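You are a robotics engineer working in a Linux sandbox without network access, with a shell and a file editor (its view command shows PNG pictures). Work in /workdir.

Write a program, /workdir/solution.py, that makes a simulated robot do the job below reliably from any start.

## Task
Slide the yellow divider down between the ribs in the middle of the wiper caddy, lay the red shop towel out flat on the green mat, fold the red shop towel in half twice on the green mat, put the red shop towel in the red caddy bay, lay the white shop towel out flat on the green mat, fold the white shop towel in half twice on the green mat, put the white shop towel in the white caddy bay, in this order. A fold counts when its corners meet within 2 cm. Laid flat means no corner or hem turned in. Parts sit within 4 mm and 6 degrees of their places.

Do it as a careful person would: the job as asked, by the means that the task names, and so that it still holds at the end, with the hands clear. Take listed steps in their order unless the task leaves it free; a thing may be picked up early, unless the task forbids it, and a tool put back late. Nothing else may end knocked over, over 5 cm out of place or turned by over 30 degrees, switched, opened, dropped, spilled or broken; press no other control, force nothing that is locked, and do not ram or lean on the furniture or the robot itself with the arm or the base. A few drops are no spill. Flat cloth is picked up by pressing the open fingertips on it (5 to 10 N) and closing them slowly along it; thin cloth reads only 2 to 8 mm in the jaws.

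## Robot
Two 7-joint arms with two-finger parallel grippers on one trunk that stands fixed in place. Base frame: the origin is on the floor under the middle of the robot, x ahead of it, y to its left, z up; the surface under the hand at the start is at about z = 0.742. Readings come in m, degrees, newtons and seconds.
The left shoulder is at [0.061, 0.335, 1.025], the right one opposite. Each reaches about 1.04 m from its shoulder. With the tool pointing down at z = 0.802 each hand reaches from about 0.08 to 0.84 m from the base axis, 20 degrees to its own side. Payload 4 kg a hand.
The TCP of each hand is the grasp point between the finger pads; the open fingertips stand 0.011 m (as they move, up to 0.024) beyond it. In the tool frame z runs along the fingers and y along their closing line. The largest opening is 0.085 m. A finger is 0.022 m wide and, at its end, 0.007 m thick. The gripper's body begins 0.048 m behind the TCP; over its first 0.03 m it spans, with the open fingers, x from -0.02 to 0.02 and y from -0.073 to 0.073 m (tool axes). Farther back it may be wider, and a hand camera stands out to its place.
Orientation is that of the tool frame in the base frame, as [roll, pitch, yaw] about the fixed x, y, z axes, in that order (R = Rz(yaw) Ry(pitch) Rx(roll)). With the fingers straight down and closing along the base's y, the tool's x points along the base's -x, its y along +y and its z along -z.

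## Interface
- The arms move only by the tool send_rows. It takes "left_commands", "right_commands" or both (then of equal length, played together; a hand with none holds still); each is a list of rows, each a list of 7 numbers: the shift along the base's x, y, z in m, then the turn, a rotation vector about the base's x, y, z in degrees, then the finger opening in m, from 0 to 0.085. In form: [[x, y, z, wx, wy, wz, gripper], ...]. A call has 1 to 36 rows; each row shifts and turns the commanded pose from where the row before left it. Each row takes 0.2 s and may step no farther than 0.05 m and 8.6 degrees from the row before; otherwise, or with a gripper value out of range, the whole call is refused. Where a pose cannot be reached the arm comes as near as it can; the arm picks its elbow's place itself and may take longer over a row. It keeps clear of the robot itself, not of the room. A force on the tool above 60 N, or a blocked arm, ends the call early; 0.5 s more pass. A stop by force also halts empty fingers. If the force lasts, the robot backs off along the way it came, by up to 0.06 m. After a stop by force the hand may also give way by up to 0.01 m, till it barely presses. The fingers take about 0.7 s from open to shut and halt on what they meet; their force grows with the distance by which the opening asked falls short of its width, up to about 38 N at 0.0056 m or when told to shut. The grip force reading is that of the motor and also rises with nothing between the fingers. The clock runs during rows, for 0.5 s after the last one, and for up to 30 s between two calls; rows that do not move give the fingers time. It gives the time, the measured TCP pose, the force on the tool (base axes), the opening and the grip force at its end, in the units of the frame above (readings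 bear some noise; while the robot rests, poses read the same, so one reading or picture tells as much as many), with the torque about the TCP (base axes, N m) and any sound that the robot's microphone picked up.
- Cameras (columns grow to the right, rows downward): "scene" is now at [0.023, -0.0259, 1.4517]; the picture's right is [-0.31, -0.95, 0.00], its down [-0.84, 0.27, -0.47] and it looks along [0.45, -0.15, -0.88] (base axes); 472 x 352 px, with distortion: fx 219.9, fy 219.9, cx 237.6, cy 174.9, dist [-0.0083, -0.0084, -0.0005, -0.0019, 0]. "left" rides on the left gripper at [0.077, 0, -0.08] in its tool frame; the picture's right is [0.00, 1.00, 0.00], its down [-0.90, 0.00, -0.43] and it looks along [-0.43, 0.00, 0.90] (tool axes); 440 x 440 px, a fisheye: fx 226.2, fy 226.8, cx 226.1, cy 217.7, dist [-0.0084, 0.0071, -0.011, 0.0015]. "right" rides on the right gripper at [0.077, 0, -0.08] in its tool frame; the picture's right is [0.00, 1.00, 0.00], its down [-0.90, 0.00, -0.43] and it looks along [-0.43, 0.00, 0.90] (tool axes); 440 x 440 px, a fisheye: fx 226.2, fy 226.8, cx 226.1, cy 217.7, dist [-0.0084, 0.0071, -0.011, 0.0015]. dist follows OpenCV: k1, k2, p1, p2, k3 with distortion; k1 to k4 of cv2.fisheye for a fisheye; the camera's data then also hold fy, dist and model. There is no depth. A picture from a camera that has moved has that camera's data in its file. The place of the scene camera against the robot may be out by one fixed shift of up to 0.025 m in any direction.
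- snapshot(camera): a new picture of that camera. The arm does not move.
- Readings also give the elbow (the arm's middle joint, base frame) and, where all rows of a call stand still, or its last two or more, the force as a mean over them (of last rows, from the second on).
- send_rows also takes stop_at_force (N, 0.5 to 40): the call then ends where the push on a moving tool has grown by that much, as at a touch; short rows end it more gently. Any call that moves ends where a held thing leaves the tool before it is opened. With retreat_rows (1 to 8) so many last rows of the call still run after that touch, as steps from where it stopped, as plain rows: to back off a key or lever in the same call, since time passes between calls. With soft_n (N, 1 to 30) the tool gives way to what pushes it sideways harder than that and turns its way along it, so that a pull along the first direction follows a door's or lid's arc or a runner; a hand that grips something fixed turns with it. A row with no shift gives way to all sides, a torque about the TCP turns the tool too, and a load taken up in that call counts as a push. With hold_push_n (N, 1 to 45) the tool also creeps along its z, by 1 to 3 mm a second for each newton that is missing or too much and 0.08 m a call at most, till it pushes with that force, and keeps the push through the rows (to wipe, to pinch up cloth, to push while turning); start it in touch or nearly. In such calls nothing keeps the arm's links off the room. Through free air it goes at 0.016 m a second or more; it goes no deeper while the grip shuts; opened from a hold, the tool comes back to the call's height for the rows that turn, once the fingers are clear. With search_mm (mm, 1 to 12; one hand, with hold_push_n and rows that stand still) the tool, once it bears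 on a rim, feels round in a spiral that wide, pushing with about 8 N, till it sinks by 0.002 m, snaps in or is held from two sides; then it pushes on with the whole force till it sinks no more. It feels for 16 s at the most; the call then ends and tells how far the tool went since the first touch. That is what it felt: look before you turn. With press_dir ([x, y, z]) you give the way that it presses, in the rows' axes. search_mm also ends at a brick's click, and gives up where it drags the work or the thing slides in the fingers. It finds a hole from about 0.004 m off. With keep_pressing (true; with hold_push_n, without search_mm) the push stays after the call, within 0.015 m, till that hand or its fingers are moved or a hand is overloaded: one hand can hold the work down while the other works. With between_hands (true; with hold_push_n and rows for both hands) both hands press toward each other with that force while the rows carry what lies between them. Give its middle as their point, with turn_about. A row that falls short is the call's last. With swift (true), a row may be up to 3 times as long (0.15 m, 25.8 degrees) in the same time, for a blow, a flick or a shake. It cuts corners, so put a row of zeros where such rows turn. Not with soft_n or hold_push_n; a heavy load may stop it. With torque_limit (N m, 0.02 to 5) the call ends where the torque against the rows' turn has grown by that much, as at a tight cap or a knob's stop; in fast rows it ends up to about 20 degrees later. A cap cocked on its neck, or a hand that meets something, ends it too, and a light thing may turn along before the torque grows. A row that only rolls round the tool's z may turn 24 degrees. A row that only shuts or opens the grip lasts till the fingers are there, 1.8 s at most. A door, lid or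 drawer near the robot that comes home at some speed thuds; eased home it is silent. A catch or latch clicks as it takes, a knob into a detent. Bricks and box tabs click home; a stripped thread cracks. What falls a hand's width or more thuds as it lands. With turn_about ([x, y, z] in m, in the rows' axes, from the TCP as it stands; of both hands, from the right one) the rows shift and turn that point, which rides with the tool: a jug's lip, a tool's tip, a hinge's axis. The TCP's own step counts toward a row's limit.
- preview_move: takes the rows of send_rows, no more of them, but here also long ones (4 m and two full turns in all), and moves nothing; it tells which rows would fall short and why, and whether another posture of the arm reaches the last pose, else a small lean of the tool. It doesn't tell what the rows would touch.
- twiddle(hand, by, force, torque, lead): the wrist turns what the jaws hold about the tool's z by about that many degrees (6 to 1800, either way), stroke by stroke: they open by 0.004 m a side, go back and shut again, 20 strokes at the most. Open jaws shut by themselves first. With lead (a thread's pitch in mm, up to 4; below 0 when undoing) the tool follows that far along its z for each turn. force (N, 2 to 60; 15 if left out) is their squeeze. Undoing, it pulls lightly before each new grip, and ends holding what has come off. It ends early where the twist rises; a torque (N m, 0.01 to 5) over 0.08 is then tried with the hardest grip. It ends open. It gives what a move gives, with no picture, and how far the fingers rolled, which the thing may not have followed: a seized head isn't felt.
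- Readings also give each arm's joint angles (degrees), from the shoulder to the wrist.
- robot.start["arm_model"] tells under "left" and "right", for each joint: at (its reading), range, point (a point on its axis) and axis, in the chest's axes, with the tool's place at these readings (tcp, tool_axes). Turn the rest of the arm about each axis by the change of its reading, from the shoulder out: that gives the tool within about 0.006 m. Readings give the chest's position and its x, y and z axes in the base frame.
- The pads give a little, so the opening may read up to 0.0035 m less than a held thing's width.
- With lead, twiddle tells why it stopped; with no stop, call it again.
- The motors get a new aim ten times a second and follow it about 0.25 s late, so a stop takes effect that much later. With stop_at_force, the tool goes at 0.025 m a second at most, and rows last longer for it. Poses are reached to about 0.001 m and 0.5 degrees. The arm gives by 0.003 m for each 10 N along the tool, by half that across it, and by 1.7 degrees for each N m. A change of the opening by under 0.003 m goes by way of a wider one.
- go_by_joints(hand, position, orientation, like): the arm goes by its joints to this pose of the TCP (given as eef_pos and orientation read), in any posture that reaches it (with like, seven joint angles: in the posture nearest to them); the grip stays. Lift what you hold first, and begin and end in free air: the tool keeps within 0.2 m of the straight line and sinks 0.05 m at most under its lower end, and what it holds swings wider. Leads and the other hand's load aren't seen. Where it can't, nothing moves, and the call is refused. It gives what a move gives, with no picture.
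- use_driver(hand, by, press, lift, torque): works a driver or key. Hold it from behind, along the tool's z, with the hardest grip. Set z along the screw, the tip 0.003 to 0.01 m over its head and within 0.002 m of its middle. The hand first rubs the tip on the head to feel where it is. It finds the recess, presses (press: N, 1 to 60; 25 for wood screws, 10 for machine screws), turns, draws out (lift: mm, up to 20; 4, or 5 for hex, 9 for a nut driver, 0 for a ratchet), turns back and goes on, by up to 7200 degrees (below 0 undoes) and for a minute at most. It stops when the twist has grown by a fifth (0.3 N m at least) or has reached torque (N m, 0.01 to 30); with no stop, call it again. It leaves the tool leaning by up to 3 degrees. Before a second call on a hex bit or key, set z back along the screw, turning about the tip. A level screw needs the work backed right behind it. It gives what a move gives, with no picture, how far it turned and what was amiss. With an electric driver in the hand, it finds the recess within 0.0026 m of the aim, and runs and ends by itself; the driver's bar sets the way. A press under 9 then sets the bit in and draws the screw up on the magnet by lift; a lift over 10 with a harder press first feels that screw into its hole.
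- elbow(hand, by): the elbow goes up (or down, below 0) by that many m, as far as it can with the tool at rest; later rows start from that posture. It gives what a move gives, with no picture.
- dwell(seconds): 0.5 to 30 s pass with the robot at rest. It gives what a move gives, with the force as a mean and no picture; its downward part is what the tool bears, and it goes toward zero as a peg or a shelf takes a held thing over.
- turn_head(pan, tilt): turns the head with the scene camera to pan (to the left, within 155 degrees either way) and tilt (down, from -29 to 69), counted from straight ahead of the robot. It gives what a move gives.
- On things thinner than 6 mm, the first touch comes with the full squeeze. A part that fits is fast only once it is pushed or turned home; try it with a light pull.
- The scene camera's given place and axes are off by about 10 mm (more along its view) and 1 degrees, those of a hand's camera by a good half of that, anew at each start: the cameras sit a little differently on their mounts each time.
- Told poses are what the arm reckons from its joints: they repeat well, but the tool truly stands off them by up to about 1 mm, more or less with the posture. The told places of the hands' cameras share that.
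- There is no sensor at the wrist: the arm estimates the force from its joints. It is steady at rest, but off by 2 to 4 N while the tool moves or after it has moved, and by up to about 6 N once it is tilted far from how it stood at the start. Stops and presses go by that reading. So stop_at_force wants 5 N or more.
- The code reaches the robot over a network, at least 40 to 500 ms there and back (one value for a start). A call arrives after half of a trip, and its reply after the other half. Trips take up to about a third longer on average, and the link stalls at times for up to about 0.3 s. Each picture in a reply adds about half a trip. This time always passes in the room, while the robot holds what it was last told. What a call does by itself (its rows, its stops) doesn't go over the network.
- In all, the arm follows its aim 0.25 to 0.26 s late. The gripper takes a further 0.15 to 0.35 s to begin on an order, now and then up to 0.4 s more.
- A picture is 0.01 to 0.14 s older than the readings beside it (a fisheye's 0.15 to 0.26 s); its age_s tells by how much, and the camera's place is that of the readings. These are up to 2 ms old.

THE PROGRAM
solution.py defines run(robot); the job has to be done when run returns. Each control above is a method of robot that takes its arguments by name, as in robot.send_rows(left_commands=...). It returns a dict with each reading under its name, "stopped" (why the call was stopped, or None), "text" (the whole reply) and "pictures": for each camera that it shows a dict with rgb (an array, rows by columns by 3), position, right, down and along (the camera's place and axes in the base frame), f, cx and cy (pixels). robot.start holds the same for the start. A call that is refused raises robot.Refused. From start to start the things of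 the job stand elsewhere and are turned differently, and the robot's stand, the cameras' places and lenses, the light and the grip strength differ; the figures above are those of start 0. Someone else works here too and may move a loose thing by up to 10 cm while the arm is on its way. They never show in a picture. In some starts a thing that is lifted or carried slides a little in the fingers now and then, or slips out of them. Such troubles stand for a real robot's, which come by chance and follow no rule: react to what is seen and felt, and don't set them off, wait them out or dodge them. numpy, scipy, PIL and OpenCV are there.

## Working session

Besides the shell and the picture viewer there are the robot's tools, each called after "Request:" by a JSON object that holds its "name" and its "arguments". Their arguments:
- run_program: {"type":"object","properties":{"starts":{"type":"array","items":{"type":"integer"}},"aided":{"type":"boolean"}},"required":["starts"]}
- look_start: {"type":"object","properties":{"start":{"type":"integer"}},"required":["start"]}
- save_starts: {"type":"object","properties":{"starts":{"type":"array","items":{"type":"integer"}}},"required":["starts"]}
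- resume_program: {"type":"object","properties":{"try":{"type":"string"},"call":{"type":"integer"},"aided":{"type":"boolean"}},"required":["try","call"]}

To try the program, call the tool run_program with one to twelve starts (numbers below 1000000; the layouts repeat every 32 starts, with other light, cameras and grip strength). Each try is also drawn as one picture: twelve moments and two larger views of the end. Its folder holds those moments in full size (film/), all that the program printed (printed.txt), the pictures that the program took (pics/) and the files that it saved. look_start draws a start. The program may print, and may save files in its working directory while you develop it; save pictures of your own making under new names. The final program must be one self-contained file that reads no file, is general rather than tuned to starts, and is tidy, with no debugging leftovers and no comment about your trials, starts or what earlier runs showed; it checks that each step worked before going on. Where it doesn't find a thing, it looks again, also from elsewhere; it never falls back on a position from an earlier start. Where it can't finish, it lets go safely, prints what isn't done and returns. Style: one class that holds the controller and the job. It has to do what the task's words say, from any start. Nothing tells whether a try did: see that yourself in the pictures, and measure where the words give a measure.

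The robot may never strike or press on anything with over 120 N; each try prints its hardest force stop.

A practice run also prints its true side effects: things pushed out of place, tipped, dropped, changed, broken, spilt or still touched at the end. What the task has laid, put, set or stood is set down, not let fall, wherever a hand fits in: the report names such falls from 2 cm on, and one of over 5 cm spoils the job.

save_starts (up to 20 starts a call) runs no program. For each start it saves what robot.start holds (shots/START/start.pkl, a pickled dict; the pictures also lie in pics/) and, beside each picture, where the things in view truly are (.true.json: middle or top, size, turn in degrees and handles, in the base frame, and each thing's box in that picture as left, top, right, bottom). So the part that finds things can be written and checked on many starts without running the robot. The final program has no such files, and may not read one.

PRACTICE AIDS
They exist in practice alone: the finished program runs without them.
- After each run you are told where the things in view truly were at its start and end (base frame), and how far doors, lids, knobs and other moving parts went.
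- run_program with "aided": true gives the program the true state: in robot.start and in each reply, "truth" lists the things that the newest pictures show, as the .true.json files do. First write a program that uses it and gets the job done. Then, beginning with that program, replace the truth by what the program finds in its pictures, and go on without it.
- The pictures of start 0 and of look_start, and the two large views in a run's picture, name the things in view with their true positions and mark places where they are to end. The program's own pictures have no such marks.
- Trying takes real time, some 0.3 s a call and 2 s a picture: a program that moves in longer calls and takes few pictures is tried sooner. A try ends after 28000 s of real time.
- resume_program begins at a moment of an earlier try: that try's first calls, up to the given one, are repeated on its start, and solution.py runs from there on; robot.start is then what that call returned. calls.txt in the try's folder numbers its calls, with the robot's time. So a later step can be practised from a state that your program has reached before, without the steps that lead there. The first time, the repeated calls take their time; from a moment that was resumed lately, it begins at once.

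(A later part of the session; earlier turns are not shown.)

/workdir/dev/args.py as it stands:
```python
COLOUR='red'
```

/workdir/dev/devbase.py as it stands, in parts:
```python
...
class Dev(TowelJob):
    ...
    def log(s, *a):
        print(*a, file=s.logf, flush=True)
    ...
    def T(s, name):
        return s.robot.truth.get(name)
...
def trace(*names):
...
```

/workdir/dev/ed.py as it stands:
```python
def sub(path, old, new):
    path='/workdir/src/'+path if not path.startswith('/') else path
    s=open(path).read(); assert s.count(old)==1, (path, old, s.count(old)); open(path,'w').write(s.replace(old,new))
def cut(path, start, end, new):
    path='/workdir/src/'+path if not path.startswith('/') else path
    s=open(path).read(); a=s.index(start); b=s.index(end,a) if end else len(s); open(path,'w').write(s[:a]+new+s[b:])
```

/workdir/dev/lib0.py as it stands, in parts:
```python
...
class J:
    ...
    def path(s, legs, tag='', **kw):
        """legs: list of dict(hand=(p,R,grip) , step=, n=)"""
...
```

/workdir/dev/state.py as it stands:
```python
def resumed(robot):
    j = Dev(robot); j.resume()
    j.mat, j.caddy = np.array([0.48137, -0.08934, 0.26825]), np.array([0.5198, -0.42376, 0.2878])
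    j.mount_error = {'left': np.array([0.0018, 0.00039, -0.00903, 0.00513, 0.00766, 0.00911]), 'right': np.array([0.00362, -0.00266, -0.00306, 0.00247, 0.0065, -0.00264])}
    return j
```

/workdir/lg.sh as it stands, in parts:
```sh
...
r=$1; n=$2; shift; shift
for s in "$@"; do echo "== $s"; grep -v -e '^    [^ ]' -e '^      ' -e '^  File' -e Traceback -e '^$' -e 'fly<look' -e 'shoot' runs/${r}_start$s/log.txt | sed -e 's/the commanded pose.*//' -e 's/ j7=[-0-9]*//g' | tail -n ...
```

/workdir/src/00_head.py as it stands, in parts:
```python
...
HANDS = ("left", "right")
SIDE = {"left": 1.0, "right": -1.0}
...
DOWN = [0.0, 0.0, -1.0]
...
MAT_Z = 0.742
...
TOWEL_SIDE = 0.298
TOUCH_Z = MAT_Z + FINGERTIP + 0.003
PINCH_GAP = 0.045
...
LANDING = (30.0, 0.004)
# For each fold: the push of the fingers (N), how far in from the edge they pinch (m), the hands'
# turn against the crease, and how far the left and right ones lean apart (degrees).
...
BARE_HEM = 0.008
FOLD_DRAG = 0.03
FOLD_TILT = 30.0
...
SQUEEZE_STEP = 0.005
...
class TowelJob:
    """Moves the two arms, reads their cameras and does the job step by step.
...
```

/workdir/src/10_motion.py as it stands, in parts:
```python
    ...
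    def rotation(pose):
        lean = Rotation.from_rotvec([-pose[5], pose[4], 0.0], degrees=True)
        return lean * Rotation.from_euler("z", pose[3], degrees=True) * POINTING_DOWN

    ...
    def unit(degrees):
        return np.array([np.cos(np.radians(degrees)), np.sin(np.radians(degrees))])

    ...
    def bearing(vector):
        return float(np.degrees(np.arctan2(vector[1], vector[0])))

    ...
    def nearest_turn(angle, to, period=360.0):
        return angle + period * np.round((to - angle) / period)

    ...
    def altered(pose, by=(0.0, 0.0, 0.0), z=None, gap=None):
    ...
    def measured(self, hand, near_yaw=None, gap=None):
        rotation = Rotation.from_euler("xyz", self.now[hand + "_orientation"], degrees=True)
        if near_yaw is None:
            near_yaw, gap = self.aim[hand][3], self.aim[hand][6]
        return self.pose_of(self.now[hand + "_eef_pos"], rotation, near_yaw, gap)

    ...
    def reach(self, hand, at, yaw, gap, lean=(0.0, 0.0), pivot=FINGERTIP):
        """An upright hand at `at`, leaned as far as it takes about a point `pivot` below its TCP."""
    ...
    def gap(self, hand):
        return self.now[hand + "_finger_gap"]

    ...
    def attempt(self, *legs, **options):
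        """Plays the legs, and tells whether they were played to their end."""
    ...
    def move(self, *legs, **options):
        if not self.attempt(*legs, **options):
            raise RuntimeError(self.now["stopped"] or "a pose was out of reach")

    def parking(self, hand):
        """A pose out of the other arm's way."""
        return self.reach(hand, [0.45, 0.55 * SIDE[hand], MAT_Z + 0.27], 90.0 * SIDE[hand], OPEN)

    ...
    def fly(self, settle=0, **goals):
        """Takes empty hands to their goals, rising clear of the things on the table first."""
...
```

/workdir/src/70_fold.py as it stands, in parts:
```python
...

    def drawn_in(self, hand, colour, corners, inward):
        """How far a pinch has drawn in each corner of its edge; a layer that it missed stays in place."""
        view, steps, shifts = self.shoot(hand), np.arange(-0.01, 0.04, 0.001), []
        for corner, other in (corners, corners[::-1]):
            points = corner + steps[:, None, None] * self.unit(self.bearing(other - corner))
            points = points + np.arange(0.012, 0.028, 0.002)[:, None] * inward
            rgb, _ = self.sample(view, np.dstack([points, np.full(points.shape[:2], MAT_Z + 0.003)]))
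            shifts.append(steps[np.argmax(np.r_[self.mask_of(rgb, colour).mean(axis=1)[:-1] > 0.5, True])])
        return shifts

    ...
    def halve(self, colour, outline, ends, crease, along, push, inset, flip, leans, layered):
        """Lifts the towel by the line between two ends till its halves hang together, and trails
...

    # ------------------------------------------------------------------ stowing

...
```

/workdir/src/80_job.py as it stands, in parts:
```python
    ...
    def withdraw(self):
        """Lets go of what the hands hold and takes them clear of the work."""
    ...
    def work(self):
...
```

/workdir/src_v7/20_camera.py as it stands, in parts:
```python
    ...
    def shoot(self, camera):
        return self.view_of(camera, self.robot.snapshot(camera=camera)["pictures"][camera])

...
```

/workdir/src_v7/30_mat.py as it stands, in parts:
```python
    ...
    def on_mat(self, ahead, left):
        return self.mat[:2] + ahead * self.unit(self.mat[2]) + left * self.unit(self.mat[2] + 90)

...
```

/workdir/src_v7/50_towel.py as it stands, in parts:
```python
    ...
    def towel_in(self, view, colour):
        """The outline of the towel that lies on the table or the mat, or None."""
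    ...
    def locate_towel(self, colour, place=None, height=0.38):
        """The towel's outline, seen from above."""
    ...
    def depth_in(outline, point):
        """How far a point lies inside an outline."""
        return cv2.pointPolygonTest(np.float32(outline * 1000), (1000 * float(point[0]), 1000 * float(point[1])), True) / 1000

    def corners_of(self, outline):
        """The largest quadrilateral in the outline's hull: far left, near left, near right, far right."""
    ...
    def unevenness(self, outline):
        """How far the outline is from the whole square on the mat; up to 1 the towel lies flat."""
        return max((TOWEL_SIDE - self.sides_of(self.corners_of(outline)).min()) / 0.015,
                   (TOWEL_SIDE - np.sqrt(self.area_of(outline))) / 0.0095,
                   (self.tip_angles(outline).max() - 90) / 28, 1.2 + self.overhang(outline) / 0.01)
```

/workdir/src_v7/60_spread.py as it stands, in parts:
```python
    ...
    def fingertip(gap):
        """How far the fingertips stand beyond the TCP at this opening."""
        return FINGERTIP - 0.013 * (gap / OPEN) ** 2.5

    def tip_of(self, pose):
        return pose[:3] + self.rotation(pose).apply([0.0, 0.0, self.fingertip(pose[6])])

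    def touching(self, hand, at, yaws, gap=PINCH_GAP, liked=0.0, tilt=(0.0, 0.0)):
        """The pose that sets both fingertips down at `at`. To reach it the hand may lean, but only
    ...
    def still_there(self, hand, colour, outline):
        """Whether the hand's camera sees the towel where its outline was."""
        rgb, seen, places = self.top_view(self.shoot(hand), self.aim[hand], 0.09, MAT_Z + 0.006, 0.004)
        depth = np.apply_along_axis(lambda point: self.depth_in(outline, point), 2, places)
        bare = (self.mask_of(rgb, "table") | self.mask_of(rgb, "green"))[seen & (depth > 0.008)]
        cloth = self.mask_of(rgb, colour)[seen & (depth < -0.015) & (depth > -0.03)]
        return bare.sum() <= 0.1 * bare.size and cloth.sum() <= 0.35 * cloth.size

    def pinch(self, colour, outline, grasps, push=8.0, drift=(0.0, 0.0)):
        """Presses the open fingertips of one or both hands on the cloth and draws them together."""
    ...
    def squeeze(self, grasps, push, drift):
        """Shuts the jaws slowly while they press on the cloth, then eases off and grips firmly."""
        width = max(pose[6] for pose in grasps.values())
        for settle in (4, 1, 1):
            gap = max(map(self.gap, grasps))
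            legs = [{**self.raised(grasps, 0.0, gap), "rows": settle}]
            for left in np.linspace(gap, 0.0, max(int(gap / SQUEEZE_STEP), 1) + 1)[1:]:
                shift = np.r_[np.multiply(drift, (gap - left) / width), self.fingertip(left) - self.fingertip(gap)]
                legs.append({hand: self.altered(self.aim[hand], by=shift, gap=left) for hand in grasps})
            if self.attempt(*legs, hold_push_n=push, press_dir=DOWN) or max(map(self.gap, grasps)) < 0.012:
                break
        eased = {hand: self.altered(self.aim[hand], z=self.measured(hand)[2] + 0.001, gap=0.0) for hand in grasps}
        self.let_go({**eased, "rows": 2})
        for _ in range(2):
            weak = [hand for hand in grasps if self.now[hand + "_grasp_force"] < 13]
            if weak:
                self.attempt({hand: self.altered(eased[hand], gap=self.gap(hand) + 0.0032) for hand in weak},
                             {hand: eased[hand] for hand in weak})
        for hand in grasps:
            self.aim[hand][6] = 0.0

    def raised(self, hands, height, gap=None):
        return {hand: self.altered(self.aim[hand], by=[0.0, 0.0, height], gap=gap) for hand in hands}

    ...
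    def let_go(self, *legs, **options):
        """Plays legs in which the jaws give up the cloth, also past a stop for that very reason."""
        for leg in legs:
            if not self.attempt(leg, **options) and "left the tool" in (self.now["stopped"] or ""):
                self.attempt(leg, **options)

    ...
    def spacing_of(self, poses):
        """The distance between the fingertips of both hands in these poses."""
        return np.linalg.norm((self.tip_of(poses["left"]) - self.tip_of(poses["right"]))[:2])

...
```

```bash
cd /workdir && cat dev/e37.py dev/e35.py; ls -d src_v*; grep -n "def fold_again" -A45 src_v5/70_fold.py 2>/dev/null | head -80
```

```text
def corner_pinch(j, colour, outline, gap=0.046, inside=0.007, push=9.0, lean=1.5):
    way = j.box_of(outline, j.strip_place(colour)[1] - 90)[2] + 45
    outward = j.unit(way)
    ahead = outline @ outward
    tip = outline[ahead > ahead.max() - 0.012].mean(axis=0)
    tip += (ahead.max() - tip @ outward) * outward
    grasp = j.touching("right", tip - (inside + gap / 2) * outward, [way - 270], gap, tilt=lean * outward)
    j.fly(right=j.altered(grasp, by=[*(-0.03 * outward), 0.03]), left=j.parking('left'))
    j.move({'right': j.altered(grasp, by=[*(-0.02 * outward), 0.006]), 'step': 0.01}, {'right': j.altered(grasp, by=[0, 0, 0.002]), 'step': 0.005})
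    j.squeeze({'right': grasp}, push, {'right': -(gap / 2 - 0.003) * outward})
    j.phase('taken')
    return way

def tidy(j, colour, outline, **k):
    way = corner_pinch(j, colour, outline, **k)
    j.let_go({'right': j.altered(j.aim['right'], by=[*(0.012 * j.unit(way)), 0.004], gap=0.03), 'rows': 5, 'ramp': True})
    j.let_go({**j.raised(['right'], 0.04), 'step': 0.01})
    return j.close_look(colour, outline.mean(axis=0), 'F2')

def stow2(j, colour, outline, tilt=0.0, **k):
    way = corner_pinch(j, colour, outline, **k)
    outward = j.unit(way)
    start = j.tip_of(j.aim["right"])[:2]
    heading = j.nearest_turn(j.caddy[2] + 45, 45.0 if colour == "red" else 135.0, 90)
    def pose(at, way, height, tilt, gap=HOLD):
        return {"right": j.reach("right", [*at, TOUCH_Z + height], way - 270, gap, tilt * j.unit(way))}
    def over_bay(ahead, *rest):
        return pose(j.bay(colour) + ahead * j.unit(heading), heading, *rest)
    j.carry({**pose(start - 0.005 * outward, way, 0.04, 0), "step": 0.012})
    j.phase('lifted')
    j.carry({**pose(start - 0.04 * outward, way, 0.14, 0), "step": 0.02},
               {**pose(start - 0.07 * outward, way, 0.24, 0), "step": 0.02},
               {**over_bay(-0.09, 0.25, 0), "step": 0.025}, {"rows": 3})
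    j.phase('hung')
    j.carry({**over_bay(-0.085, 0.16, 0), "step": 0.015}, {**over_bay(-0.025, 0.1, tilt), "step": 0.012})
    j.phase('half')
    j.carry({**over_bay(0.04, 0.035, tilt), "step": 0.012}, {**over_bay(0.058, 0.006, 0), "step": 0.008})
    j.phase('in')
    j.let_go({**over_bay(0.07, 0.006, 0, 0.03), "rows": 5, "ramp": True}, {**over_bay(0.07, 0.06, 0, 0.03), "step": 0.01})
    j.look("right", j.looking_at("right", j.bay(colour), 0.22))
    j.phase('stowed', False)

def run(robot):
    j, k = resumed(robot)
    j.colour = colour = 'red'
    try:
        o = j.towel_in(j.shoot('right'), colour)
        c = j.corners_of(o); j.frame = c[0], 90.0; j.order = [0, 3, 1, 2]; j.phase('F2', False)
        o = tidy(j, colour, o)
        stow2(j, colour, o, **ARGS)
    except Exception:
        j.log(traceback.format_exc())
HOLD = 0.0
def squeeze2(self, grasps, push, drifts):
    width = max(pose[6] for pose in grasps.values())
    for settle in (4, 1, 1):
        gap = max(map(self.gap, grasps))
        legs = [{**self.raised(grasps, 0.0, gap), "rows": settle}]
        for left in np.linspace(gap, HOLD, max(int(gap / SQUEEZE_STEP), 1) + 1)[1:]:
            legs.append({hand: self.altered(self.aim[hand], gap=left, by=np.r_[np.multiply(drifts[hand], (gap - left) / width), self.fingertip(left) - self.fingertip(gap)]) for hand in grasps})
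        if self.attempt(*legs, hold_push_n=push, press_dir=[0.0, 0.0, -1.0]) or max(map(self.gap, grasps)) < 0.012:
            break
    eased = {hand: self.altered(self.aim[hand], z=self.measured(hand)[2] + 0.001, gap=HOLD) for hand in grasps}
    self.let_go({**eased, "rows": 2})
    for _ in range(2):
        weak = [hand for hand in grasps if self.now[hand + "_grasp_force"] < 13 and (not HOLD or self.gap(hand) > HOLD + 0.002)]
        if weak:
            self.attempt({hand: self.altered(eased[hand], gap=self.gap(hand) + 0.0032) for hand in weak},
                         {hand: eased[hand] for hand in weak})
    for hand in grasps:
        self.aim[hand][6] = HOLD
Dev.squeeze = squeeze2

def corner_near(j, colour, corner, way):
    rgb, seen, places = j.top_view(j.shoot('right'), corner, 0.06, MAT_Z + 0.002, 0.001)
    cloth = cv2.morphologyEx((j.mask_of(rgb, colour) & seen).astype(np.uint8), cv2.MORPH_OPEN, np.ones((5, 5)))
    axes = np.array([j.unit(way), j.unit(way - 90)])
    points = places[cloth > 0] @ axes.T
    points = points[points.sum(axis=1) > points.sum(axis=1).max() - 0.025]
    return np.percentile(points, 97, axis=0) @ axes

def fold2(j, colour, outline, gap=0.046, beyond=0.006, aside=0.02, qin=0.026, qlean=21.0, apex=0.075, tilt=30.0, aim=0.0, loose=0.025, push=11.0, low=0.01, sweep=0.004, qsweep=0.016):
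    still, far_near, near, corner = j.corners_of(outline)
    way = j.bearing(still - corner)
    heading, out = j.unit(way), j.unit(way - 90)
    j.frame = still, way
    edges = {'right': corner - aside * out, 'left': near + qin * out}
    yaws = {'right': way - 270, 'left': way - 90}
    grasps = {}
    for h in HANDS:
        edges[h] = edges[h] - j.depth_in(outline, edges[h]) * heading
        grasps[h] = j.touching(h, edges[h] + (gap / 2 - beyond) * heading, [yaws[h]], gap, liked=-qlean * (h == 'left'), tilt=-END_LEAN * heading)
    j.pinch(colour, outline, grasps, push, {h: END_DRIFT * (gap / 2 - 0.003) * heading for h in HANDS})
    j.phase('pinched')
    start = {h: j.tip_of(j.aim[h])[:2] for h in HANDS}
    short = -aside * out + (aim + beyond - gap) * heading - start['right']
    def pose(share, height, t, g=HOLD, farther=0.0, q=0.0):
        p = {}
        for h in HANDS:
            at = start[h] + share * (still + short) + farther * heading
            p[h] = j.reach(h, [*at, TOUCH_Z + height + (0.004 + q) * (h == 'left')], yaws[h], g, t * tilt * heading - qlean * out * (h == 'left'))
        return p
    j.carry({**pose(0.04, 0.025, 0), "step": 0.01}, {**pose(0.2, 0.7 * apex, 0), "step": 0.015}, {**pose(0.45, apex, 0.0), "step": 0.015}, {"rows": 2})
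    still = corner_near(j, colour, still, way)
    j.frame = still, way
    j.phase('top', False)
    j.carry({**pose(0.62, 0.85 * apex, 0.5), "step": 0.015}, {**pose(0.85, 0.45 * apex, 0.9), "step": 0.015},
            {**pose(1.0, low, 1.0, q=0.008), "step": 0.01})
    j.phase('laid')
    j.let_go({**pose(1.0, low + 0.006, 1.0, loose, q=0.008), "rows": 4, "ramp": True})
    j.phase('opened')
    j.let_go({**pose(1.0, sweep, 0.0, loose, 0.008, qsweep - sweep), "step": 0.005}, {**pose(1.0, sweep, 0.0, loose, 0.03, qsweep - sweep), "step": 0.005})
    j.phase('sliding'); j.shoot('left')
    j.let_go({**pose(1.0, sweep, 0.0, loose, 0.06, qsweep - sweep), "step": 0.005})
    j.phase('swept')
    j.let_go({**pose(1.0, 0.06, 0.0, loose, 0.07), "step": 0.015})
    j.move(j.raised(HANDS, 0.06)); j.fly(left=j.parking('left'))
    return j.close_look(colour, still - 0.07 * (heading + out), 'F2')

def run(robot):
    j, k = resumed(robot)
    j.colour = colour = 'red'
    try:
        o = j.towel_in(j.shoot('right'), colour)
        c = j.corners_of(o); j.frame = c[0], j.bearing(c[0] - c[3]); j.phase('F1', False)
        o = fold2(j, colour, o, **ARGS)
    except Exception:
        j.log(traceback.format_exc())
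src_v1
src_v2
src_v3
src_v4
src_v5
src_v6
src_v7
40:    def fold_again(self, colour, outline):
41-        """Takes the strip by its right end and turns that over onto the left end."""
42-        still, _, near, corner = self.corners_of(outline)
43-        way = self.bearing(still - corner)
44-        heading, out = self.unit(way), self.unit(way - 90)
45-        self.frame = still, way
46-        edge = corner + END_ASIDE * self.unit(self.bearing(near - corner))
47-        edge -= self.depth_in(outline, edge) * heading
48-        grasp = self.touching("right", edge + (END_GAP / 2 - END_BEYOND) * heading, [way - 270], END_GAP,
49-                              tilt=-END_LEAN * heading)
50-        self.pinch(colour, outline, {"right": grasp}, END_PUSH, END_DRIFT * (END_GAP / 2 - 0.003) * heading)
51-        self.phase('pinched')
52-        start = self.tip_of(self.aim["right"])[:2]
53-        end = still + ((edge - corner) @ out + END_AIM[1]) * out + (END_AIM[0] + END_BEYOND - END_GAP) * heading
54-
55-        def pose(share, height, tilt, gap=0.0, farther=0.0):
56-            at = start + share * (end - start) + farther * heading
57-            return {"right": self.reach("right", [*at, TOUCH_Z + height], way - 270, gap, tilt * END_TILT * heading)}
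58-
59-        self.carry({**pose(0.04, 0.025, 0), "step": 0.01}, {**pose(0.2, 0.7 * END_APEX, 0), "step": 0.015},
60-                   {**pose(0.45, END_APEX, 0.15), "step": 0.015})
61-        self.phase('top')
62-        self.carry({**pose(0.62, 0.9 * END_APEX, 0.5), "step": 0.015}, {**pose(0.85, 0.55 * END_APEX, 0.85), "step": 0.015},
63-                   {**pose(1.0, 0.012, 1.0), "step": 0.01})
64-        self.phase('laid')
65-        self.let_go({**pose(1.0, 0.02, 1.0, 0.04), "rows": 4, "ramp": True},
66-                    {**pose(1.0, 0.024, 1.0, 0.04, 0.03), "step": 0.008},
67-                    {**pose(1.0, 0.062, 0.7, 0.04, 0.045), "step": 0.01})
68-        self.close_look(colour, still - 0.05 * (heading + out), 'F2')
69-        self.jog(still, way)
70-        return self.close_look(colour, still - 0.05 * (heading + out), 'jogged')
71-
72-    def close_look(self, colour, place, tag):
73-        view, outline = self.look_down_on(place, 0.22, lambda view: self.towel_in(view, colour), colour + " towel")
74-        self.phase(tag, False)
75-        return outline
76-
77-    def jog(self, corner, way):
78-        """Evens the stack's open corner by pushing at its two edges with the shut fingers."""
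79-        heading, out = self.unit(way), self.unit(way - 90)
80-        for outward, inward, half in ((out, -heading, FINGER_WIDTH / 2), (heading, -out, 0.007)):
81-            def pose(beyond, height=0.0):
82-                at = corner + (beyond + half) * outward + 0.012 * inward
83-                return {"right": self.reach("right", [*at, TOUCH_Z + height], way - 270, 0.0)}
84-
85-            self.fly(**pose(0.032, 0.02))
```

```bash
cd /workdir && grep -n "_FOLD\b\|FOLD_PUSH" src_v6/00_head.py src_v7/00_head.py; cat dev/e44.py | head -40; sed -n '/^def setup/,$p' dev/b2.py; grep -h "VAR" runs/070_*/log.txt | sort | uniq -c | head -20; grep -n "squeeze" runs/070_start1/log.txt | tail -12 | cut -c1-260
```

```text
src_v6/00_head.py:35:FOLD_PUSH = 8.0
src_v7/00_head.py:38:FIRST_FOLD = {"push": 8.0, "inset": 0.014, "flip": 0.0, "leans": (0.0, 0.0)}
src_v7/00_head.py:39:SECOND_FOLD = {"push": 12.0, "inset": 0.008, "flip": 180.0, "leans": (21.0, 15.0)}
def fold3(j, colour, outline, gap=0.042, push=26.0, pin=0.017, qin=0.02, qlean=21.0, tilt=30.0, taut=0.008, run=0.08):
    far_left, near_left, near_right, far_right = j.corners_of(outline)
    ends = {'right': (far_left + far_right) / 2, 'left': (near_left + near_right) / 2}
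    way = j.bearing(ends['right'] - ends['left'])
    out, heading = j.unit(way), j.unit(way - 90)
    yaws = {'right': way - 180, 'left': way}
    places = {'right': ends['right'] + (j.depth_in(outline, ends['right']) - pin) * out,
              'left': ends['left'] - (j.depth_in(outline, ends['left']) - qin) * out}
    grasps = {h: j.touching(h, places[h], [yaws[h]], gap, liked=-qlean * (h == 'left')) for h in HANDS}
    j.pinch(colour, outline, grasps, push, {h: (0, 0) for h in HANDS})
    j.phase('pinched')
    start = {h: j.tip_of(j.aim[h])[:2] + (taut if h == 'right' else 0.0) * out for h in HANDS}
    drop = (TOWEL_SIDE - gap) / 2
    end = 0.04
    j.frame = j.frame[0], j.frame[1]
    def poses(ahead, height, t, g=0.0):
        return {h: j.reach(h, [*(start[h] + (end + ahead) * heading), TOUCH_Z + height + 0.004 * (h == 'left')], yaws[h], g, t * heading - qlean * out * (h == 'left')) for h in HANDS}
    j.carry({**poses(-end, 0.04, 0), "step": 0.012})
    j.phase('up')
    j.carry({**poses(-end, drop + 0.015, 0), "step": 0.02},
            {**poses(-drop - run, drop + 0.028, 0), "step": 0.025}, {"rows": 3})
    j.phase('hanging'); j.shoot('left')
    j.carry({**poses(-drop - 0.01, drop - 0.008, 0), "step": 0.015})
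    j.phase('brushed'); j.shoot('left')
    j.carry({**poses(-drop / 2, drop / 2 + 0.003, tilt / 2), "step": 0.015},
            {**poses(-0.015, 0.025, tilt), "step": 0.015}, {**poses(0.0, 0.006, tilt), "step": 0.01})
    j.phase('laid')
    j.let_go({**poses(0.0, 0.009, tilt, 0.021), "rows": 3, "ramp": True},
             {**poses(0.028, 0.042, tilt, 0.021), "step": 0.01})
    j.move(j.raised(HANDS, 0.06)); j.fly(left=j.parking('left'))
    return j.close_look(colour, outline.mean(axis=0) - (0.075 - end - gap / 2) * heading, 'F2')

def run(robot):
    j, k = resumed(robot)
    j.colour = colour = 'red'
    try:
        o = j.towel_in(j.shoot('right'), colour)
        c = j.corners_of(o); j.frame = c[0], j.bearing(c[0] - c[3]); j.phase('F1', False)
        o = fold3(j, colour, o, **ARGS)
    except Exception:
def setup():
    for n in ('hang_and_lay', 'drag', 'shake_out', 'pull_apart', 'insert_divider', 'level_divider', 'locate_caddy', 'withdraw'): wrap(n)
    wrap('spread', 'flat'); wrap('fold_once', 'F1'); wrap('fold_again', 'F2')
    wrap('stow', 'stowed', smooth, STOW_ASIDE=[0.0, 0.025], STOW_DRIFT=[1.1, 1.5])
setup()
def run(robot):
    j = Dev(robot)
    try:
        j.work()
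        j.log('DONE t', j.robot.t)
    except Exception:
        j.log(traceback.format_exc())
        j.withdraw()
      2    VAR stroke 0
      2    VAR stroke 25
      2    VAR {'STOW_ASIDE': 0.0, 'STOW_DRIFT': 1.5}
      2    VAR {'STOW_ASIDE': 0.025, 'STOW_DRIFT': 1.1}
283:[210] t=536.1 squeeze<pinch | r2 [0.5794, -0.1025, 0.7708] F=[-0.6, 0.6, 2.9] gap=3.3 g=44.8 j7=112
300:[224] t=575.6 squeeze<pinch | l13 [0.4209, 0.0119, 0.7694] F=[-0.6, 0.7, 7.4] gap=3.3 g=43.6 j7=100 | r13 [0.4029, -0.1644, 0.7688] F=[-1.5, 0.2, 8.8] gap=2.6 g=43.5 j7=62
301:[225] t=576.7 let_go<squeeze | l2 [0.4195, 0.0123, 0.7717] F=[-1.8, -0.1, -0.7] gap=3.3 g=44.1 j7=99 | r2 [0.4023, -0.1645, 0.7742] F=[-1.3, 1.3, 2.5] gap=2.6 g=43.6 j7=62
318:[239] t=623.4 squeeze<pinch | l13 [0.4164, 0.0229, 0.7691] F=[-2.3, -1.0, 8.2] gap=4.0 g=6.8 j7=114 | r13 [0.395, -0.1614, 0.7691] F=[-0.6, 0.6, 10.1] gap=2.6 g=44.0 j7=40
319:[240] t=624.4 let_go<squeeze | l2 [0.4164, 0.0235, 0.7726] F=[-1.2, -0.4, -1.1] gap=4.0 g=5.9 j7=113 | r2 [0.395, -0.1614, 0.7757] F=[-1.4, 1.1, 1.2] gap=2.6 g=44.4 j7=40
320:[241] t=626.1 squeeze<pinch | l2 [0.4166, 0.0234, 0.7712] F=[-1.2, -0.8, 1.8] gap=2.6 g=44.4 j7=114
337:[255] t=666.7 squeeze<pinch | l13 [0.4006, 0.0372, 0.7683] F=[0.6, 0.5, 9.9] gap=3.6 g=4.6 j7=86 | r13 [0.3769, -0.1929, 0.7679] F=[1.7, -0.6, 8.1] gap=2.6 g=44.0 j7=26
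338:[256] t=668.2 let_go<squeeze | l2 [0.3993, 0.0381, 0.7731] F=[-0.1, -0.4, -1.5] gap=2.0 g=44.0 j7=86 | r2 [0.3764, -0.1938, 0.7741] F=[-1.0, 1.3, 2.5] gap=2.6 g=44.0 j7=27
355:[270] t=709.4 squeeze<pinch | l13 [0.4039, 0.072, 0.7685] F=[1.4, 1.4, 9.4] gap=6.9 g=15.4 j7=117 | r13 [0.4495, -0.1213, 0.7687] F=[0.1, 0.8, 8.1] gap=2.0 g=44.0 j7=31
356:[271] t=710.4 let_go<squeeze | l2 [0.4012, 0.0729, 0.7721] F=[0.6, 0.8, -0.4] gap=6.9 g=15.5 j7=116 | r2 [0.4493, -0.1221, 0.7725] F=[0.4, -0.9, 2.0] gap=2.0 g=43.5 j7=31
371:[283] t=751.8 squeeze<pinch | l12 [0.5884, 0.0372, 0.7676] F=[0.0, 0.8, 8.3] gap=2.0 g=42.5 j7=61 | r12 [0.589, -0.2121, 0.7683] F=[1.3, -0.1, 7.4] gap=3.6 g=17.4 j7=47
372:[284] t=752.8 let_go<squeeze | l2 [0.5865, 0.0371, 0.7709] F=[-0.1, 0.1, 0.4] gap=2.0 g=42.8 j7=61 | r2 [0.5882, -0.213, 0.7707] F=[-1.0, 0.5, 1.5] gap=3.3 g=16.4 j7=47
```

```bash
cd /workdir && for r in runs/070_*; do echo == $r; awk '/DO fold_again/{f=1} f&&/squeeze<pinch/{print} /PHASE F2/{print; f=0}' $r/log.txt | sed -e 's/\[0\.[0-9]*, -\?0\.[0-9]*, \(0\.[0-9]*\)\]/z=\1/g' -e 's/j7=[-0-9]*//g' | cut -c1-170; done 2>/dev/null | grep -v "let_go"
```

```text
== runs/070_start0
[234] t=466.0 squeeze<pinch | l13 z=0.7692 F=[1.2, 4.1, 25.8] gap=3.5 g=5.7  | r13 z=0.7674 F=[0.0, -1.4, 26.1] gap=4.6 g=10.1 
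[236] t=469.1 squeeze<pinch | r2 z=0.7699 F=[-0.7, 0.0, 0.3] gap=2.4 g=37.5 
   PHASE F2 max 61 x [-29. -25.  27.  28.] y [  2. -15.  -2.  16.] z [1. 1. 4. 2.] at [582.  11.] top 0.774 open 0.29 gap 85.1 85.1
== runs/070_start1
[96] t=230.8 squeeze<pinch | l13 z=0.7696 F=[-0.7, 5.6, 25.8] gap=2.6 g=43.7  | r13 z=0.7675 F=[-0.4, -2.3, 26.6] gap=5.6 g=8.0 
   PHASE F2 max 11 x [-5.  3. -1.  4.] y [ 2. -4. -0.  2.] z [2. 2. 7. 4.] at [589.  22.] top 0.784 open 0.27 gap 85.1 85.1
[194] t=491.3 squeeze<pinch | l13 z=0.7694 F=[0.2, 5.2, 25.3] gap=2.3 g=44.3  | r13 z=0.7676 F=[-2.4, -1.8, 26.0] gap=5.6 g=5.9 
   PHASE F2 max 120 x [-45.  53.  35. -42.] y [ 32. -36. -20.  24.] z [1. 1. 1. 4.] at [553.  38.] top 0.772 open 0.31 gap 85.1 85.1
== runs/070_start14
[112] t=282.3 squeeze<pinch | l13 z=0.7697 F=[-3.7, 2.2, 26.1] gap=7.3 g=13.4  | r13 z=0.7678 F=[-0.2, -3.3, 25.9] gap=6.0 g=9.5 
   PHASE F2 max 35 x [-14. -15.  11.  19.] y [ 2. -4.  0.  2.] z [2. 1. 4. 1.] at [589.  24.] top 0.767 open 0.27 gap 85.3 85.3
[224] t=560.9 squeeze<pinch | l13 z=0.7698 F=[-3.3, 3.8, 26.1] gap=5.5 g=8.6  | r13 z=0.7677 F=[0.7, -0.7, 26.2] gap=4.0 g=6.1 
[226] t=563.7 squeeze<pinch | l2 z=0.771 F=[-1.6, 0.2, -1.1] gap=2.5 g=33.7 
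   PHASE F2 max 57 x [-10.  18.  20. -28.] y [  2. -13. -10.  21.] z [ 8.  1.  1. 10.] at [578.  29.] top 0.77 open 0.29 gap 85.3 84.8
== runs/070_start15
[97] t=240.9 squeeze<pinch | l13 z=0.7691 F=[-0.2, 4.8, 26.0] gap=5.6 g=6.2  | r13 z=0.7684 F=[-1.6, 0.2, 26.0] gap=6.9 g=9.8 
   PHASE F2 max 35 x [ -9. -14.   4.  20.] y [ 2. -5. -0.  4.] z [2. 1. 6. 1.] at [591.  24.] top 0.775 open 0.26 gap 85.3 84.8
[196] t=492.3 squeeze<pinch | l13 z=0.7691 F=[2.0, -4.3, 24.9] gap=6.9 g=14.0  | r13 z=0.7683 F=[-1.3, 0.1, 26.5] gap=5.6 g=6.8 
[198] t=495.2 squeeze<pinch | l2 z=0.7711 F=[2.1, -1.9, 1.8] gap=2.0 g=39.8 
   PHASE F2 max 102 x [-26.  30.  44. -48.] y [ 18. -21. -19.  22.] z [7. 1. 1. 1.] at [528.  40.] top 0.78 open 0.3 gap 85.3 85.3
== runs/070_start18
== runs/070_start2
== runs/070_start21
[212] t=614.6 squeeze<pinch | l13 z=0.7686 F=z=0.4 gap=30.4 g=0.2  | r13 z=0.7675 F=[-0.5, -2.1, 2.0] gap=27.6 g=0.5  !! stopped in row 7 (left hand): the held thing left
[213] t=622.0 squeeze<pinch | l7 z=0.7693 F=[-0.5, 4.4, 25.1] gap=3.6 g=37.7  | r7 z=0.7676 F=[-3.0, -4.2, 26.5] gap=4.0 g=7.4 
   PHASE F2 max 69 x [-35.  20.  30. -16.] y [  6. -14. -16.  24.] z [1. 1. 3. 1.] at [565.  38.] top 0.773 open 0.29 gap 84.8 85.2
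== runs/070_start23
[139] t=307.9 squeeze<pinch | l13 z=0.7691 F=[0.2, 1.8, 2.6] gap=24.4 g=0.6  | r13 z=0.7676 F=[-0.9, -0.1, 1.5] gap=24.8 g=0.0  !! stopped in row 8 (right hand): the held
[140] t=316.0 squeeze<pinch | l5 z=0.7691 F=[1.7, 5.3, 26.0] gap=3.6 g=30.7  | r5 z=0.7675 F=[-1.5, 0.2, 25.6] gap=6.4 g=6.2 
   PHASE F2 max 155 x [-77.  47.  78. -47.] y [-20. -18. -14.  52.] z [ 2.  1.  2. -1.] at [525.   4.] top 0.767 open 0.38 gap 84.8 85.3
== runs/070_start3
[130] t=324.5 squeeze<pinch | l13 z=0.7692 F=[-0.5, -2.4, 26.5] gap=5.6 g=6.9  | r13 z=0.7675 F=[-1.5, -2.7, 26.3] gap=5.2 g=9.5 
[140] t=355.4 squeeze<pinch | l12 z=0.7707 F=[-1.5, -0.9, 8.0] gap=4.4 g=4.3 
[152] t=390.4 squeeze<pinch | l13 z=0.7693 F=[0.6, -0.4, 9.0] gap=7.6 g=29.5 
[164] t=423.8 squeeze<pinch | l12 z=0.7687 F=[-0.2, 0.2, 7.8] gap=1.6 g=44.7 
[174] t=458.4 squeeze<pinch | l13 z=0.7689 F=[3.2, -0.1, 8.0] gap=7.2 g=12.8  | r13 z=0.7678 F=[0.7, -0.5, 8.2] gap=4.8 g=6.5 
[187] t=503.8 squeeze<pinch | l13 z=0.7675 F=[0.6, 1.1, 7.8] gap=2.0 g=45.0  | r13 z=0.767 F=[-2.4, -1.9, 7.4] gap=2.4 g=44.6 
[200] t=541.8 squeeze<pinch | l13 z=0.7676 F=[0.9, -0.2, 7.6] gap=2.0 g=44.6  | r13 z=0.7673 F=[1.1, 1.3, 6.6] gap=2.0 g=45.0 
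[213] t=585.9 squeeze<pinch | l13 z=0.7674 F=[-1.6, 0.2, 8.2] gap=2.0 g=44.9  | r13 z=0.7675 F=[1.6, -1.6, 6.2] gap=6.4 g=15.9 
[232] t=638.3 squeeze<pinch | l13 z=0.7674 F=[0.8, 0.2, 7.5] gap=2.0 g=44.7  | r13 z=0.7671 F=[-0.7, 1.0, 8.8] gap=2.0 g=44.6 
[246] t=679.1 squeeze<pinch | l13 z=0.7697 F=[0.0, 2.0, 25.8] gap=4.0 g=5.6  | r13 z=0.7675 F=[-0.5, 0.6, 25.9] gap=3.6 g=6.2 
   PHASE F2 max 52 x [-15. -24.  21.  17.] y [-11. -15.  11.  15.] z [1. 1. 1. 1.] at [587.  12.] top 0.778 open 0.28 gap 85.3 85.3
== runs/070_start6
[119] t=321.9 squeeze<pinch | l13 z=0.7701 F=[-0.6, 3.4, 27.4] gap=8.2 g=9.1  | r13 z=0.7675 F=[-0.9, -1.7, 25.7] gap=2.0 g=23.2 
   PHASE F2 max 166 x [-42.  50.  72. -80.] y [-22. -14. -16.  52.] z [1. 1. 2. 1.] at [528.  38.] top 0.773 open 0.35 gap 85.0 85.0
== runs/070_start8
[131] t=320.7 squeeze<pinch | l13 z=0.7691 F=[-0.7, 7.1, 24.8] gap=7.7 g=8.1  | r13 z=0.7679 F=[1.7, -0.9, 25.7] gap=7.7 g=4.7 
[133] t=323.6 squeeze<pinch | l2 z=0.7708 F=[4.0, -1.3, 0.3] gap=2.6 g=25.6 
   PHASE F2 max 19 x [-4. -6.  4.  6.] y [  6.   2. -12.   4.] z [2. 1. 6. 2.] at [583. -14.] top 0.765 open 0.27 gap 85.1 85.1
[283] t=735.9 squeeze<pinch | l13 z=0.769 F=[-2.0, 4.2, 26.7] gap=6.4 g=7.1  | r13 z=0.768 F=[-0.5, -0.8, 25.3] gap=2.6 g=25.4 
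[285] t=738.3 squeeze<pinch | l2 z=0.7695 F=[-1.9, 0.5, -1.8] gap=2.9 g=25.8 
   PHASE F2 max 41 x [-11.  13.  17. -19.] y [ 2. -6. -8. 12.] z [2. 1. 1. 6.] at [580.  -3.] top 0.768 open 0.29 gap 85.1 85.1
== runs/070_start9
```

```bash
cd /workdir && cp -r src src_v8 && cat dev/ed.py dev/state.py && python3 - <<'EOF'
import sys; sys.path.insert(0,'dev')
from ed import *
cut('70_fold.py','    def drawn_in(','    # ------------------------------------------------------------------ stowing','''    def halve(self, lying, crease, along, turn, leans, drop):
        """Lifts the towel by the line between both hands, which has the bearing `lying`, till its halves
        hang together; trails them over the mat so that the line lands at `crease`, bearing `along`."""
        start = np.mean([self.tip_of(self.aim[hand])[:2] for hand in HANDS], axis=0)
        half, leans = self.spacing_of(self.aim) / 2 + TAUT, dict(zip(HANDS, leans))

        def poses(middle, line, height, tilt=0.0, gap=0.0):
            return {hand: self.reach(hand, [*(middle + SIDE[hand] * half * self.unit(line)), TOUCH_Z + height],
                                     line + 90 * SIDE[hand] + turn, gap,
                                     tilt * self.unit(line + 90) + SIDE[hand] * leans[hand] * self.unit(line))
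                    for hand in HANDS}

        def trailing(behind, *rest):
            return poses(crease - behind * self.unit(along + 90), along, *rest)

        self.carry({**poses(start, lying, 0.04), "step": 0.012}, {**poses(start, lying, drop + 0.015), "step": 0.02},
                   {**trailing(FOLD_DRAG + drop + 0.08, drop + 0.028), "step": 0.025}, {"rows": 3})
        self.carry({**trailing(FOLD_DRAG + drop + 0.01, drop - 0.008), "step": 0.015},
                   {**trailing(FOLD_DRAG + drop / 2, drop / 2 + 0.003, FOLD_TILT / 2), "step": 0.015},
                   {**trailing(FOLD_DRAG + 0.015, 0.025, FOLD_TILT), "step": 0.015},
                   {**trailing(0.015, 0.012 + LAND_UP, FOLD_TILT), "step": 0.012}, {**trailing(0.0, 0.006 + LAND_UP, FOLD_TILT), "step": 0.01})
        self.let_go({**trailing(0.0, 0.009 + LAND_UP, FOLD_TILT, 0.021), "rows": 3, "ramp": True},
                    {**trailing(-0.028, 0.042 + LAND_UP, FOLD_TILT, 0.021), "step": 0.01})
        self.move(self.raised(HANDS, 0.07))
        self.fly(left=self.parking("left"))
        return crease - (drop - TOWEL_SIDE / 4) * self.unit(along + 90)

    def fold_once(self, colour, outline):
        """Halves the flat towel into a strip that runs from left to right, hems away from the robot."""
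        far_left, near_left, near_right, far_right = self.corners_of(outline)
        crease = self.on_mat(np.clip(0.485 - self.mat[0], -0.12, 0.02), np.clip(-0.04 - self.mat[1], -0.02, 0.02))
        share = 0.5 + BARE_HEM / 2 / TOWEL_SIDE
        ends = near_left + share * (far_left - near_left), near_right + share * (far_right - near_right)
        lying, grasps = self.bearing(ends[0] - ends[1]), {}
        for hand, end in zip(HANDS, ends):
            at = end + SIDE[hand] * (self.depth_in(outline, end) - 0.014) * self.unit(lying)
            grasps[hand] = self.touching(hand, at, [lying - 90 + 90 * SIDE[hand]])
        self.pinch(colour, outline, grasps)
        place = self.halve(lying, crease, self.mat[2] + 90, -90.0, (0.0, 0.0), (TOWEL_SIDE - PINCH_GAP) / 2)
        return self.locate_towel(colour, place, 0.3)

    def fold_again(self, colour, outline):
        """Halves the strip into a square whose new crease faces the caddy."""
        far_left, _, _, far_right = self.corners_of(outline)
        crease = self.on_mat(np.clip(0.537 - self.mat[0], -0.08, 0.08), np.clip(-0.11 - self.mat[1], -0.13, 0.045))
        lying = self.nearest_turn(self.bearing(far_left - far_right) + 90, 180.0)
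        hem = (far_left + far_right) / 2 + F2_OFFSET * self.unit(lying - 90)
        self.scoop("left", colour, outline, hem + TOWEL_SIDE / 2 * self.unit(lying), lying, **CREASE_SCOOP)
        tip = self.tip_of(self.aim["left"])
        self.carry({"left": self.reach("left", [*tip[:2], TOUCH_Z + 0.003], lying - 90, 0.0, F2_LEANS[0] * self.unit(lying))})
        self.scoop("right", colour, outline, hem, lying - 180, **HEM_SCOOP)
        place = self.halve(lying, crease, self.mat[2] + 180, -180.0, F2_LEANS, F2_DROP)
        return self.locate_towel(colour, place, 0.22)

''')
sub('50_towel.py','''        eased = {hand: self.altered(self.aim[hand], z=self.measured(hand)[2] + 0.001, gap=0.0) for hand in grasps}
        self.let_go({**eased, "rows": 2})
        for _ in range(2):
            weak = [hand for hand in grasps if self.now[hand + "_grasp_force"] < 13]
            if weak:
                self.attempt({hand: self.altered(eased[hand], gap=self.gap(hand) + 0.0032) for hand in weak},
                             {hand: eased[hand] for hand in weak})
        for hand in grasps:
            self.aim[hand][6] = 0.0
''','''        self.take_hold(grasps)

    def take_hold(self, hands):
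        """Eases the shut fingers off the mat and makes them grip firmly."""
        eased = {hand: self.altered(self.aim[hand], z=self.measured(hand)[2] + 0.001, gap=0.0) for hand in hands}
        self.let_go({**eased, "rows": 2})
        for _ in range(2):
            weak = [hand for hand in hands if self.now[hand + "_grasp_force"] < 13]
            if weak:
                self.attempt({hand: self.altered(eased[hand], gap=self.gap(hand) + 0.0032) for hand in weak},
                             {hand: eased[hand] for hand in weak})
        for hand in hands:
            self.aim[hand][6] = 0.0

    def scoop(self, hand, colour, outline, edge, way, width, beyond, thickness):
        """Takes all layers at an edge that faces `way`: the inner finger holds them down, and the
        outer one scrapes over the mat from `beyond` the edge and curls them up."""
        out = self.unit(way)
        for _ in range(2):
            edge = edge + self.depth_in(outline, edge) * out
        yaw = self.nearest_turn(way + 90, 100 * SIDE[hand], 180)

        def pose(gap, height=0.0):
            lean = min(np.arcsin(min(thickness / (gap + 0.007), 1.0)), np.radians(12))
            pose = np.r_[edge - (width - beyond) * out, MAT_Z + 0.003 + thickness + height, yaw, np.degrees(lean) * out, gap]
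            pose[:3] += self.rotation(pose).apply([0.0, 0.0, -self.fingertip(gap)]) + gap / 2 * np.r_[np.cos(lean) * out, -np.sin(lean)]
            return pose

        self.fly(settle=1, **{hand: pose(width, 0.06)})
        if not self.still_there(hand, colour, outline):
            raise RuntimeError(f"the {colour} towel was not where it had been seen")
        self.move({hand: pose(width, 0.015), "step": 0.02}, {hand: pose(width), "step": 0.006})
        for settle in (5, 1, 1):
            gaps = np.arange(min(self.gap(hand), width), 0.0029, -SQUEEZE_STEP)
            sunk = [0.0, 0.0, self.aim[hand][2] - pose(gaps[0])[2]]
            if self.attempt({hand: self.altered(pose(gaps[0]), by=sunk), "rows": settle},
                            *({hand: self.altered(pose(gap), by=sunk)} for gap in gaps[1:]),
                            {hand: self.altered(pose(gaps[-1]), by=sunk, gap=0.0)},
                            hold_push_n=10.0, press_dir=DOWN) or self.gap(hand) < 0.012:
                break
        self.take_hold([hand])
        if self.gap(hand) < 0.001:
            raise RuntimeError(f"a pinch on the {colour} towel caught nothing")
''')
cut('00_head.py','# For each fold: the push','FOLD_DRAG =','''BARE_HEM = 0.002
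TAUT = 0.004
LAND_UP = 0.0
F2_OFFSET = 0.008
F2_LEANS = (30.0, 8.0)
F2_DROP = 0.128
CREASE_SCOOP = {"width": 0.032, "beyond": 0.007, "thickness": 0.003}
HEM_SCOOP = {"width": 0.034, "beyond": 0.006, "thickness": 0.0025}
''')
EOF
cat > dev/b4.py <<'EOF'


import random, inspect
G = globals()
LIMIT = 760
def vary(j, **choices):
    picked = {k: random.choice(v) for k, v in choices.items()}
    G.update(picked); j.log('   VAR', picked)
def layers(j, tag):
    t = j.T(j.colour + ' shop towel')
    if not t: return
    a = 1000 * np.array(t['own_corners'])
    if tag == 'flat':
        m = a.mean(axis=0); ang = np.degrees(np.arctan2(a[:, 1] - m[1], a[:, 0] - m[0]))
        j.order = list(np.argsort(ang))
        j.log('   PHASE flat', j.colour, 't', j.robot.t, 'sides', np.linalg.norm(a - np.roll(a, -1, 0), axis=1).round(), 'diag', np.round([np.linalg.norm(a[0] - a[2]), np.linalg.norm(a[1] - a[3])]), 'z', (a[:, 2] - 742).round(), 'top', t['top_z'], 'open', t['lies_open'])
        return
    a = a[j.order]; d = sorted(np.linalg.norm(p - q) for p, q in itertools.combinations(a, 2)); m = a.mean(axis=0)
    f = lambda v: '[' + ' '.join('%3.0f' % x for x in v) + ']'
    j.log('   PHASE', tag, 'max %.0f' % (d[1] if tag == 'F1' else d[-1]), 'x', f(a[:, 0] - m[0]), 'y', f(a[:, 1] - m[1]), 'z', f(a[:, 2] - 742), 'at', f(m[:2]), 'top', t['top_z'], t['lies_open'], 'gap %.1f %.1f' % (1000 * j.gap('left'), 1000 * j.gap('right')))
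def wrap(name, tag=None, after=None, **choices):
    base = getattr(Dev, name)
    def f(s, *a, **k):
        if choices: vary(s, **choices)
        if a and isinstance(a[0], str) and a[0] in ('red', 'white'): s.colour = a[0]
        s.log('   DO', name, 't', s.robot.t)
        if s.robot.t > LIMIT and name in ('hang_and_lay', 'drag', 'shake_out', 'insert_divider'): raise TimeoutError
        try: r = base(s, *a, **k)
        except RuntimeError as e:
            s.log('   TROUBLE in', name, e); raise
        if tag: layers(s, tag)
        if after: after(s)
        return r
    setattr(Dev, name, f)
def carry(s, *legs):
    who, up = [f.function for f in inspect.stack(0)[1:3]]
    second = who == 'halve' and up == 'fold_again'
    if second and len(legs) == 4: s.shoot('right'); s.shoot('left'); layers(s, 'pinched')
    if who == 'stow' and len(legs) == 3: s.shoot('right'); layers(s, 'taken')
    TowelJob.carry(s, *legs)
    if who == 'stow': s.shoot('right'); layers(s, {3: 'lifted', 2: 'hung'}.get(len(legs), 'in'))
    if second: s.shoot('right'); layers(s, 'hanging' if len(legs) == 4 else 'laid')
Dev.carry = carry
Dev.unevenness = lambda s, o: s.log('   unevenness =', TowelJob.unevenness(s, o)) or TowelJob.unevenness(s, o)
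trace('is_folded', 'divider_is_seated', 'slide_in', 'line_up', 'choose_hold', 'divider_between', 'pick_up_fallen')
def setup(F1={}, F2={}, ST={}):
    for n in ('hang_and_lay', 'drag', 'shake_out', 'pull_apart', 'insert_divider', 'level_divider', 'stand_up', 'locate_caddy', 'withdraw'): wrap(n)
    wrap('spread', 'flat'); wrap('fold_once', 'F1', **F1); wrap('fold_again', 'F2', **F2); wrap('stow', 'stowed', **ST)
def run(robot):
    j = Dev(robot)
    try:
        j.work()
        j.log('DONE t', j.robot.t)
    except Exception:
        j.log(traceback.format_exc())
        j.withdraw()
EOF
cat > dev/e50.py <<'EOF'
setup()
def run(robot):
    j = resumed(robot); j.colour = colour = COLOUR
    try:
        o = j.towel_in(j.shoot('right'), colour); layers(j, 'flat')
        o = j.fold_again(colour, j.fold_once(colour, o))
    except Exception:
        j.log(traceback.format_exc())
EOF
./mk.sh dev/state.py dev/b4.py dev/e50.py dev/args.py && python3 dev/mock.py runs/070_start1/v0078*
```

```text
def sub(path, old, new):
    path='/workdir/src/'+path if not path.startswith('/') else path
    s=open(path).read(); assert s.count(old)==1, (path, old, s.count(old)); open(path,'w').write(s.replace(old,new))
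def cut(path, start, end, new):
    path='/workdir/src/'+path if not path.startswith('/') else path
    s=open(path).read(); a=s.index(start); b=s.index(end,a) if end else len(s); open(path,'w').write(s[:a]+new+s[b:])


def resumed(robot):
    j = Dev(robot); j.resume()
    j.mat, j.caddy = np.array([0.48137, -0.08934, 0.26825]), np.array([0.5198, -0.42376, 0.2878])
    j.mount_error = {'left': np.array([0.0018, 0.00039, -0.00903, 0.00513, 0.00766, 0.00911]), 'right': np.array([0.00362, -0.00266, -0.00306, 0.00247, 0.0065, -0.00264])}
    return j
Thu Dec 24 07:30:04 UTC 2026
Traceback (most recent call last):
  File "solution.py", line 1561, in run
    o = j.fold_again(colour, j.fold_once(colour, o))
                             ~~~~~~~~~~~^^^^^^^^^^^
  File "solution.py", line 1527, in f
    try: r = base(s, *a, **k)
             ~~~~^^^^^^^^^^^^
  File "solution.py", line 1298, in fold_once
    place = self.halve(lying, crease, self.mat[2] + 90, -90.0, (0.0, 0.0), (TOWEL_SIDE - PINCH_GAP) / 2)
  File "solution.py", line 1264, in halve
    half, leans = self.spacing_of(self.aim) / 2 + TAUT, dict(zip(HANDS, leans))
                                                  ^^^^
NameError: name 'TAUT' is not defined
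1
mock time 9Traceback (most recent call last):
  File "<stdin>", line 58, in <module>
  File "/workdir/dev/ed.py", line 3, in sub
    s=open(path).read(); assert s.count(old)==1, (path, old, s.count(old)); open(path,'w').write(s.replace(old,new))
                                ^^^^^^^^^^^^^^^
AssertionError: ('/workdir/src/50_towel.py', '        eased = {hand: self.altered(self.aim[hand], z=self.measured(hand)[2] + 0.001, gap=0.0) for hand in grasps}\n        self.let_go({**eased, "rows": 2})\n        for _ in range(2):\n            weak = [hand for hand in grasps if self.now[hand + "_grasp_force"] < 13]\n            if weak:\n                self.attempt({hand: self.altered(eased[hand], gap=self.gap(hand) + 0.0032) for hand in weak},\n                             {hand: eased[hand] for hand in weak})\n        for hand in grasps:\n            self.aim[hand][6] = 0.0\n', 0)
```

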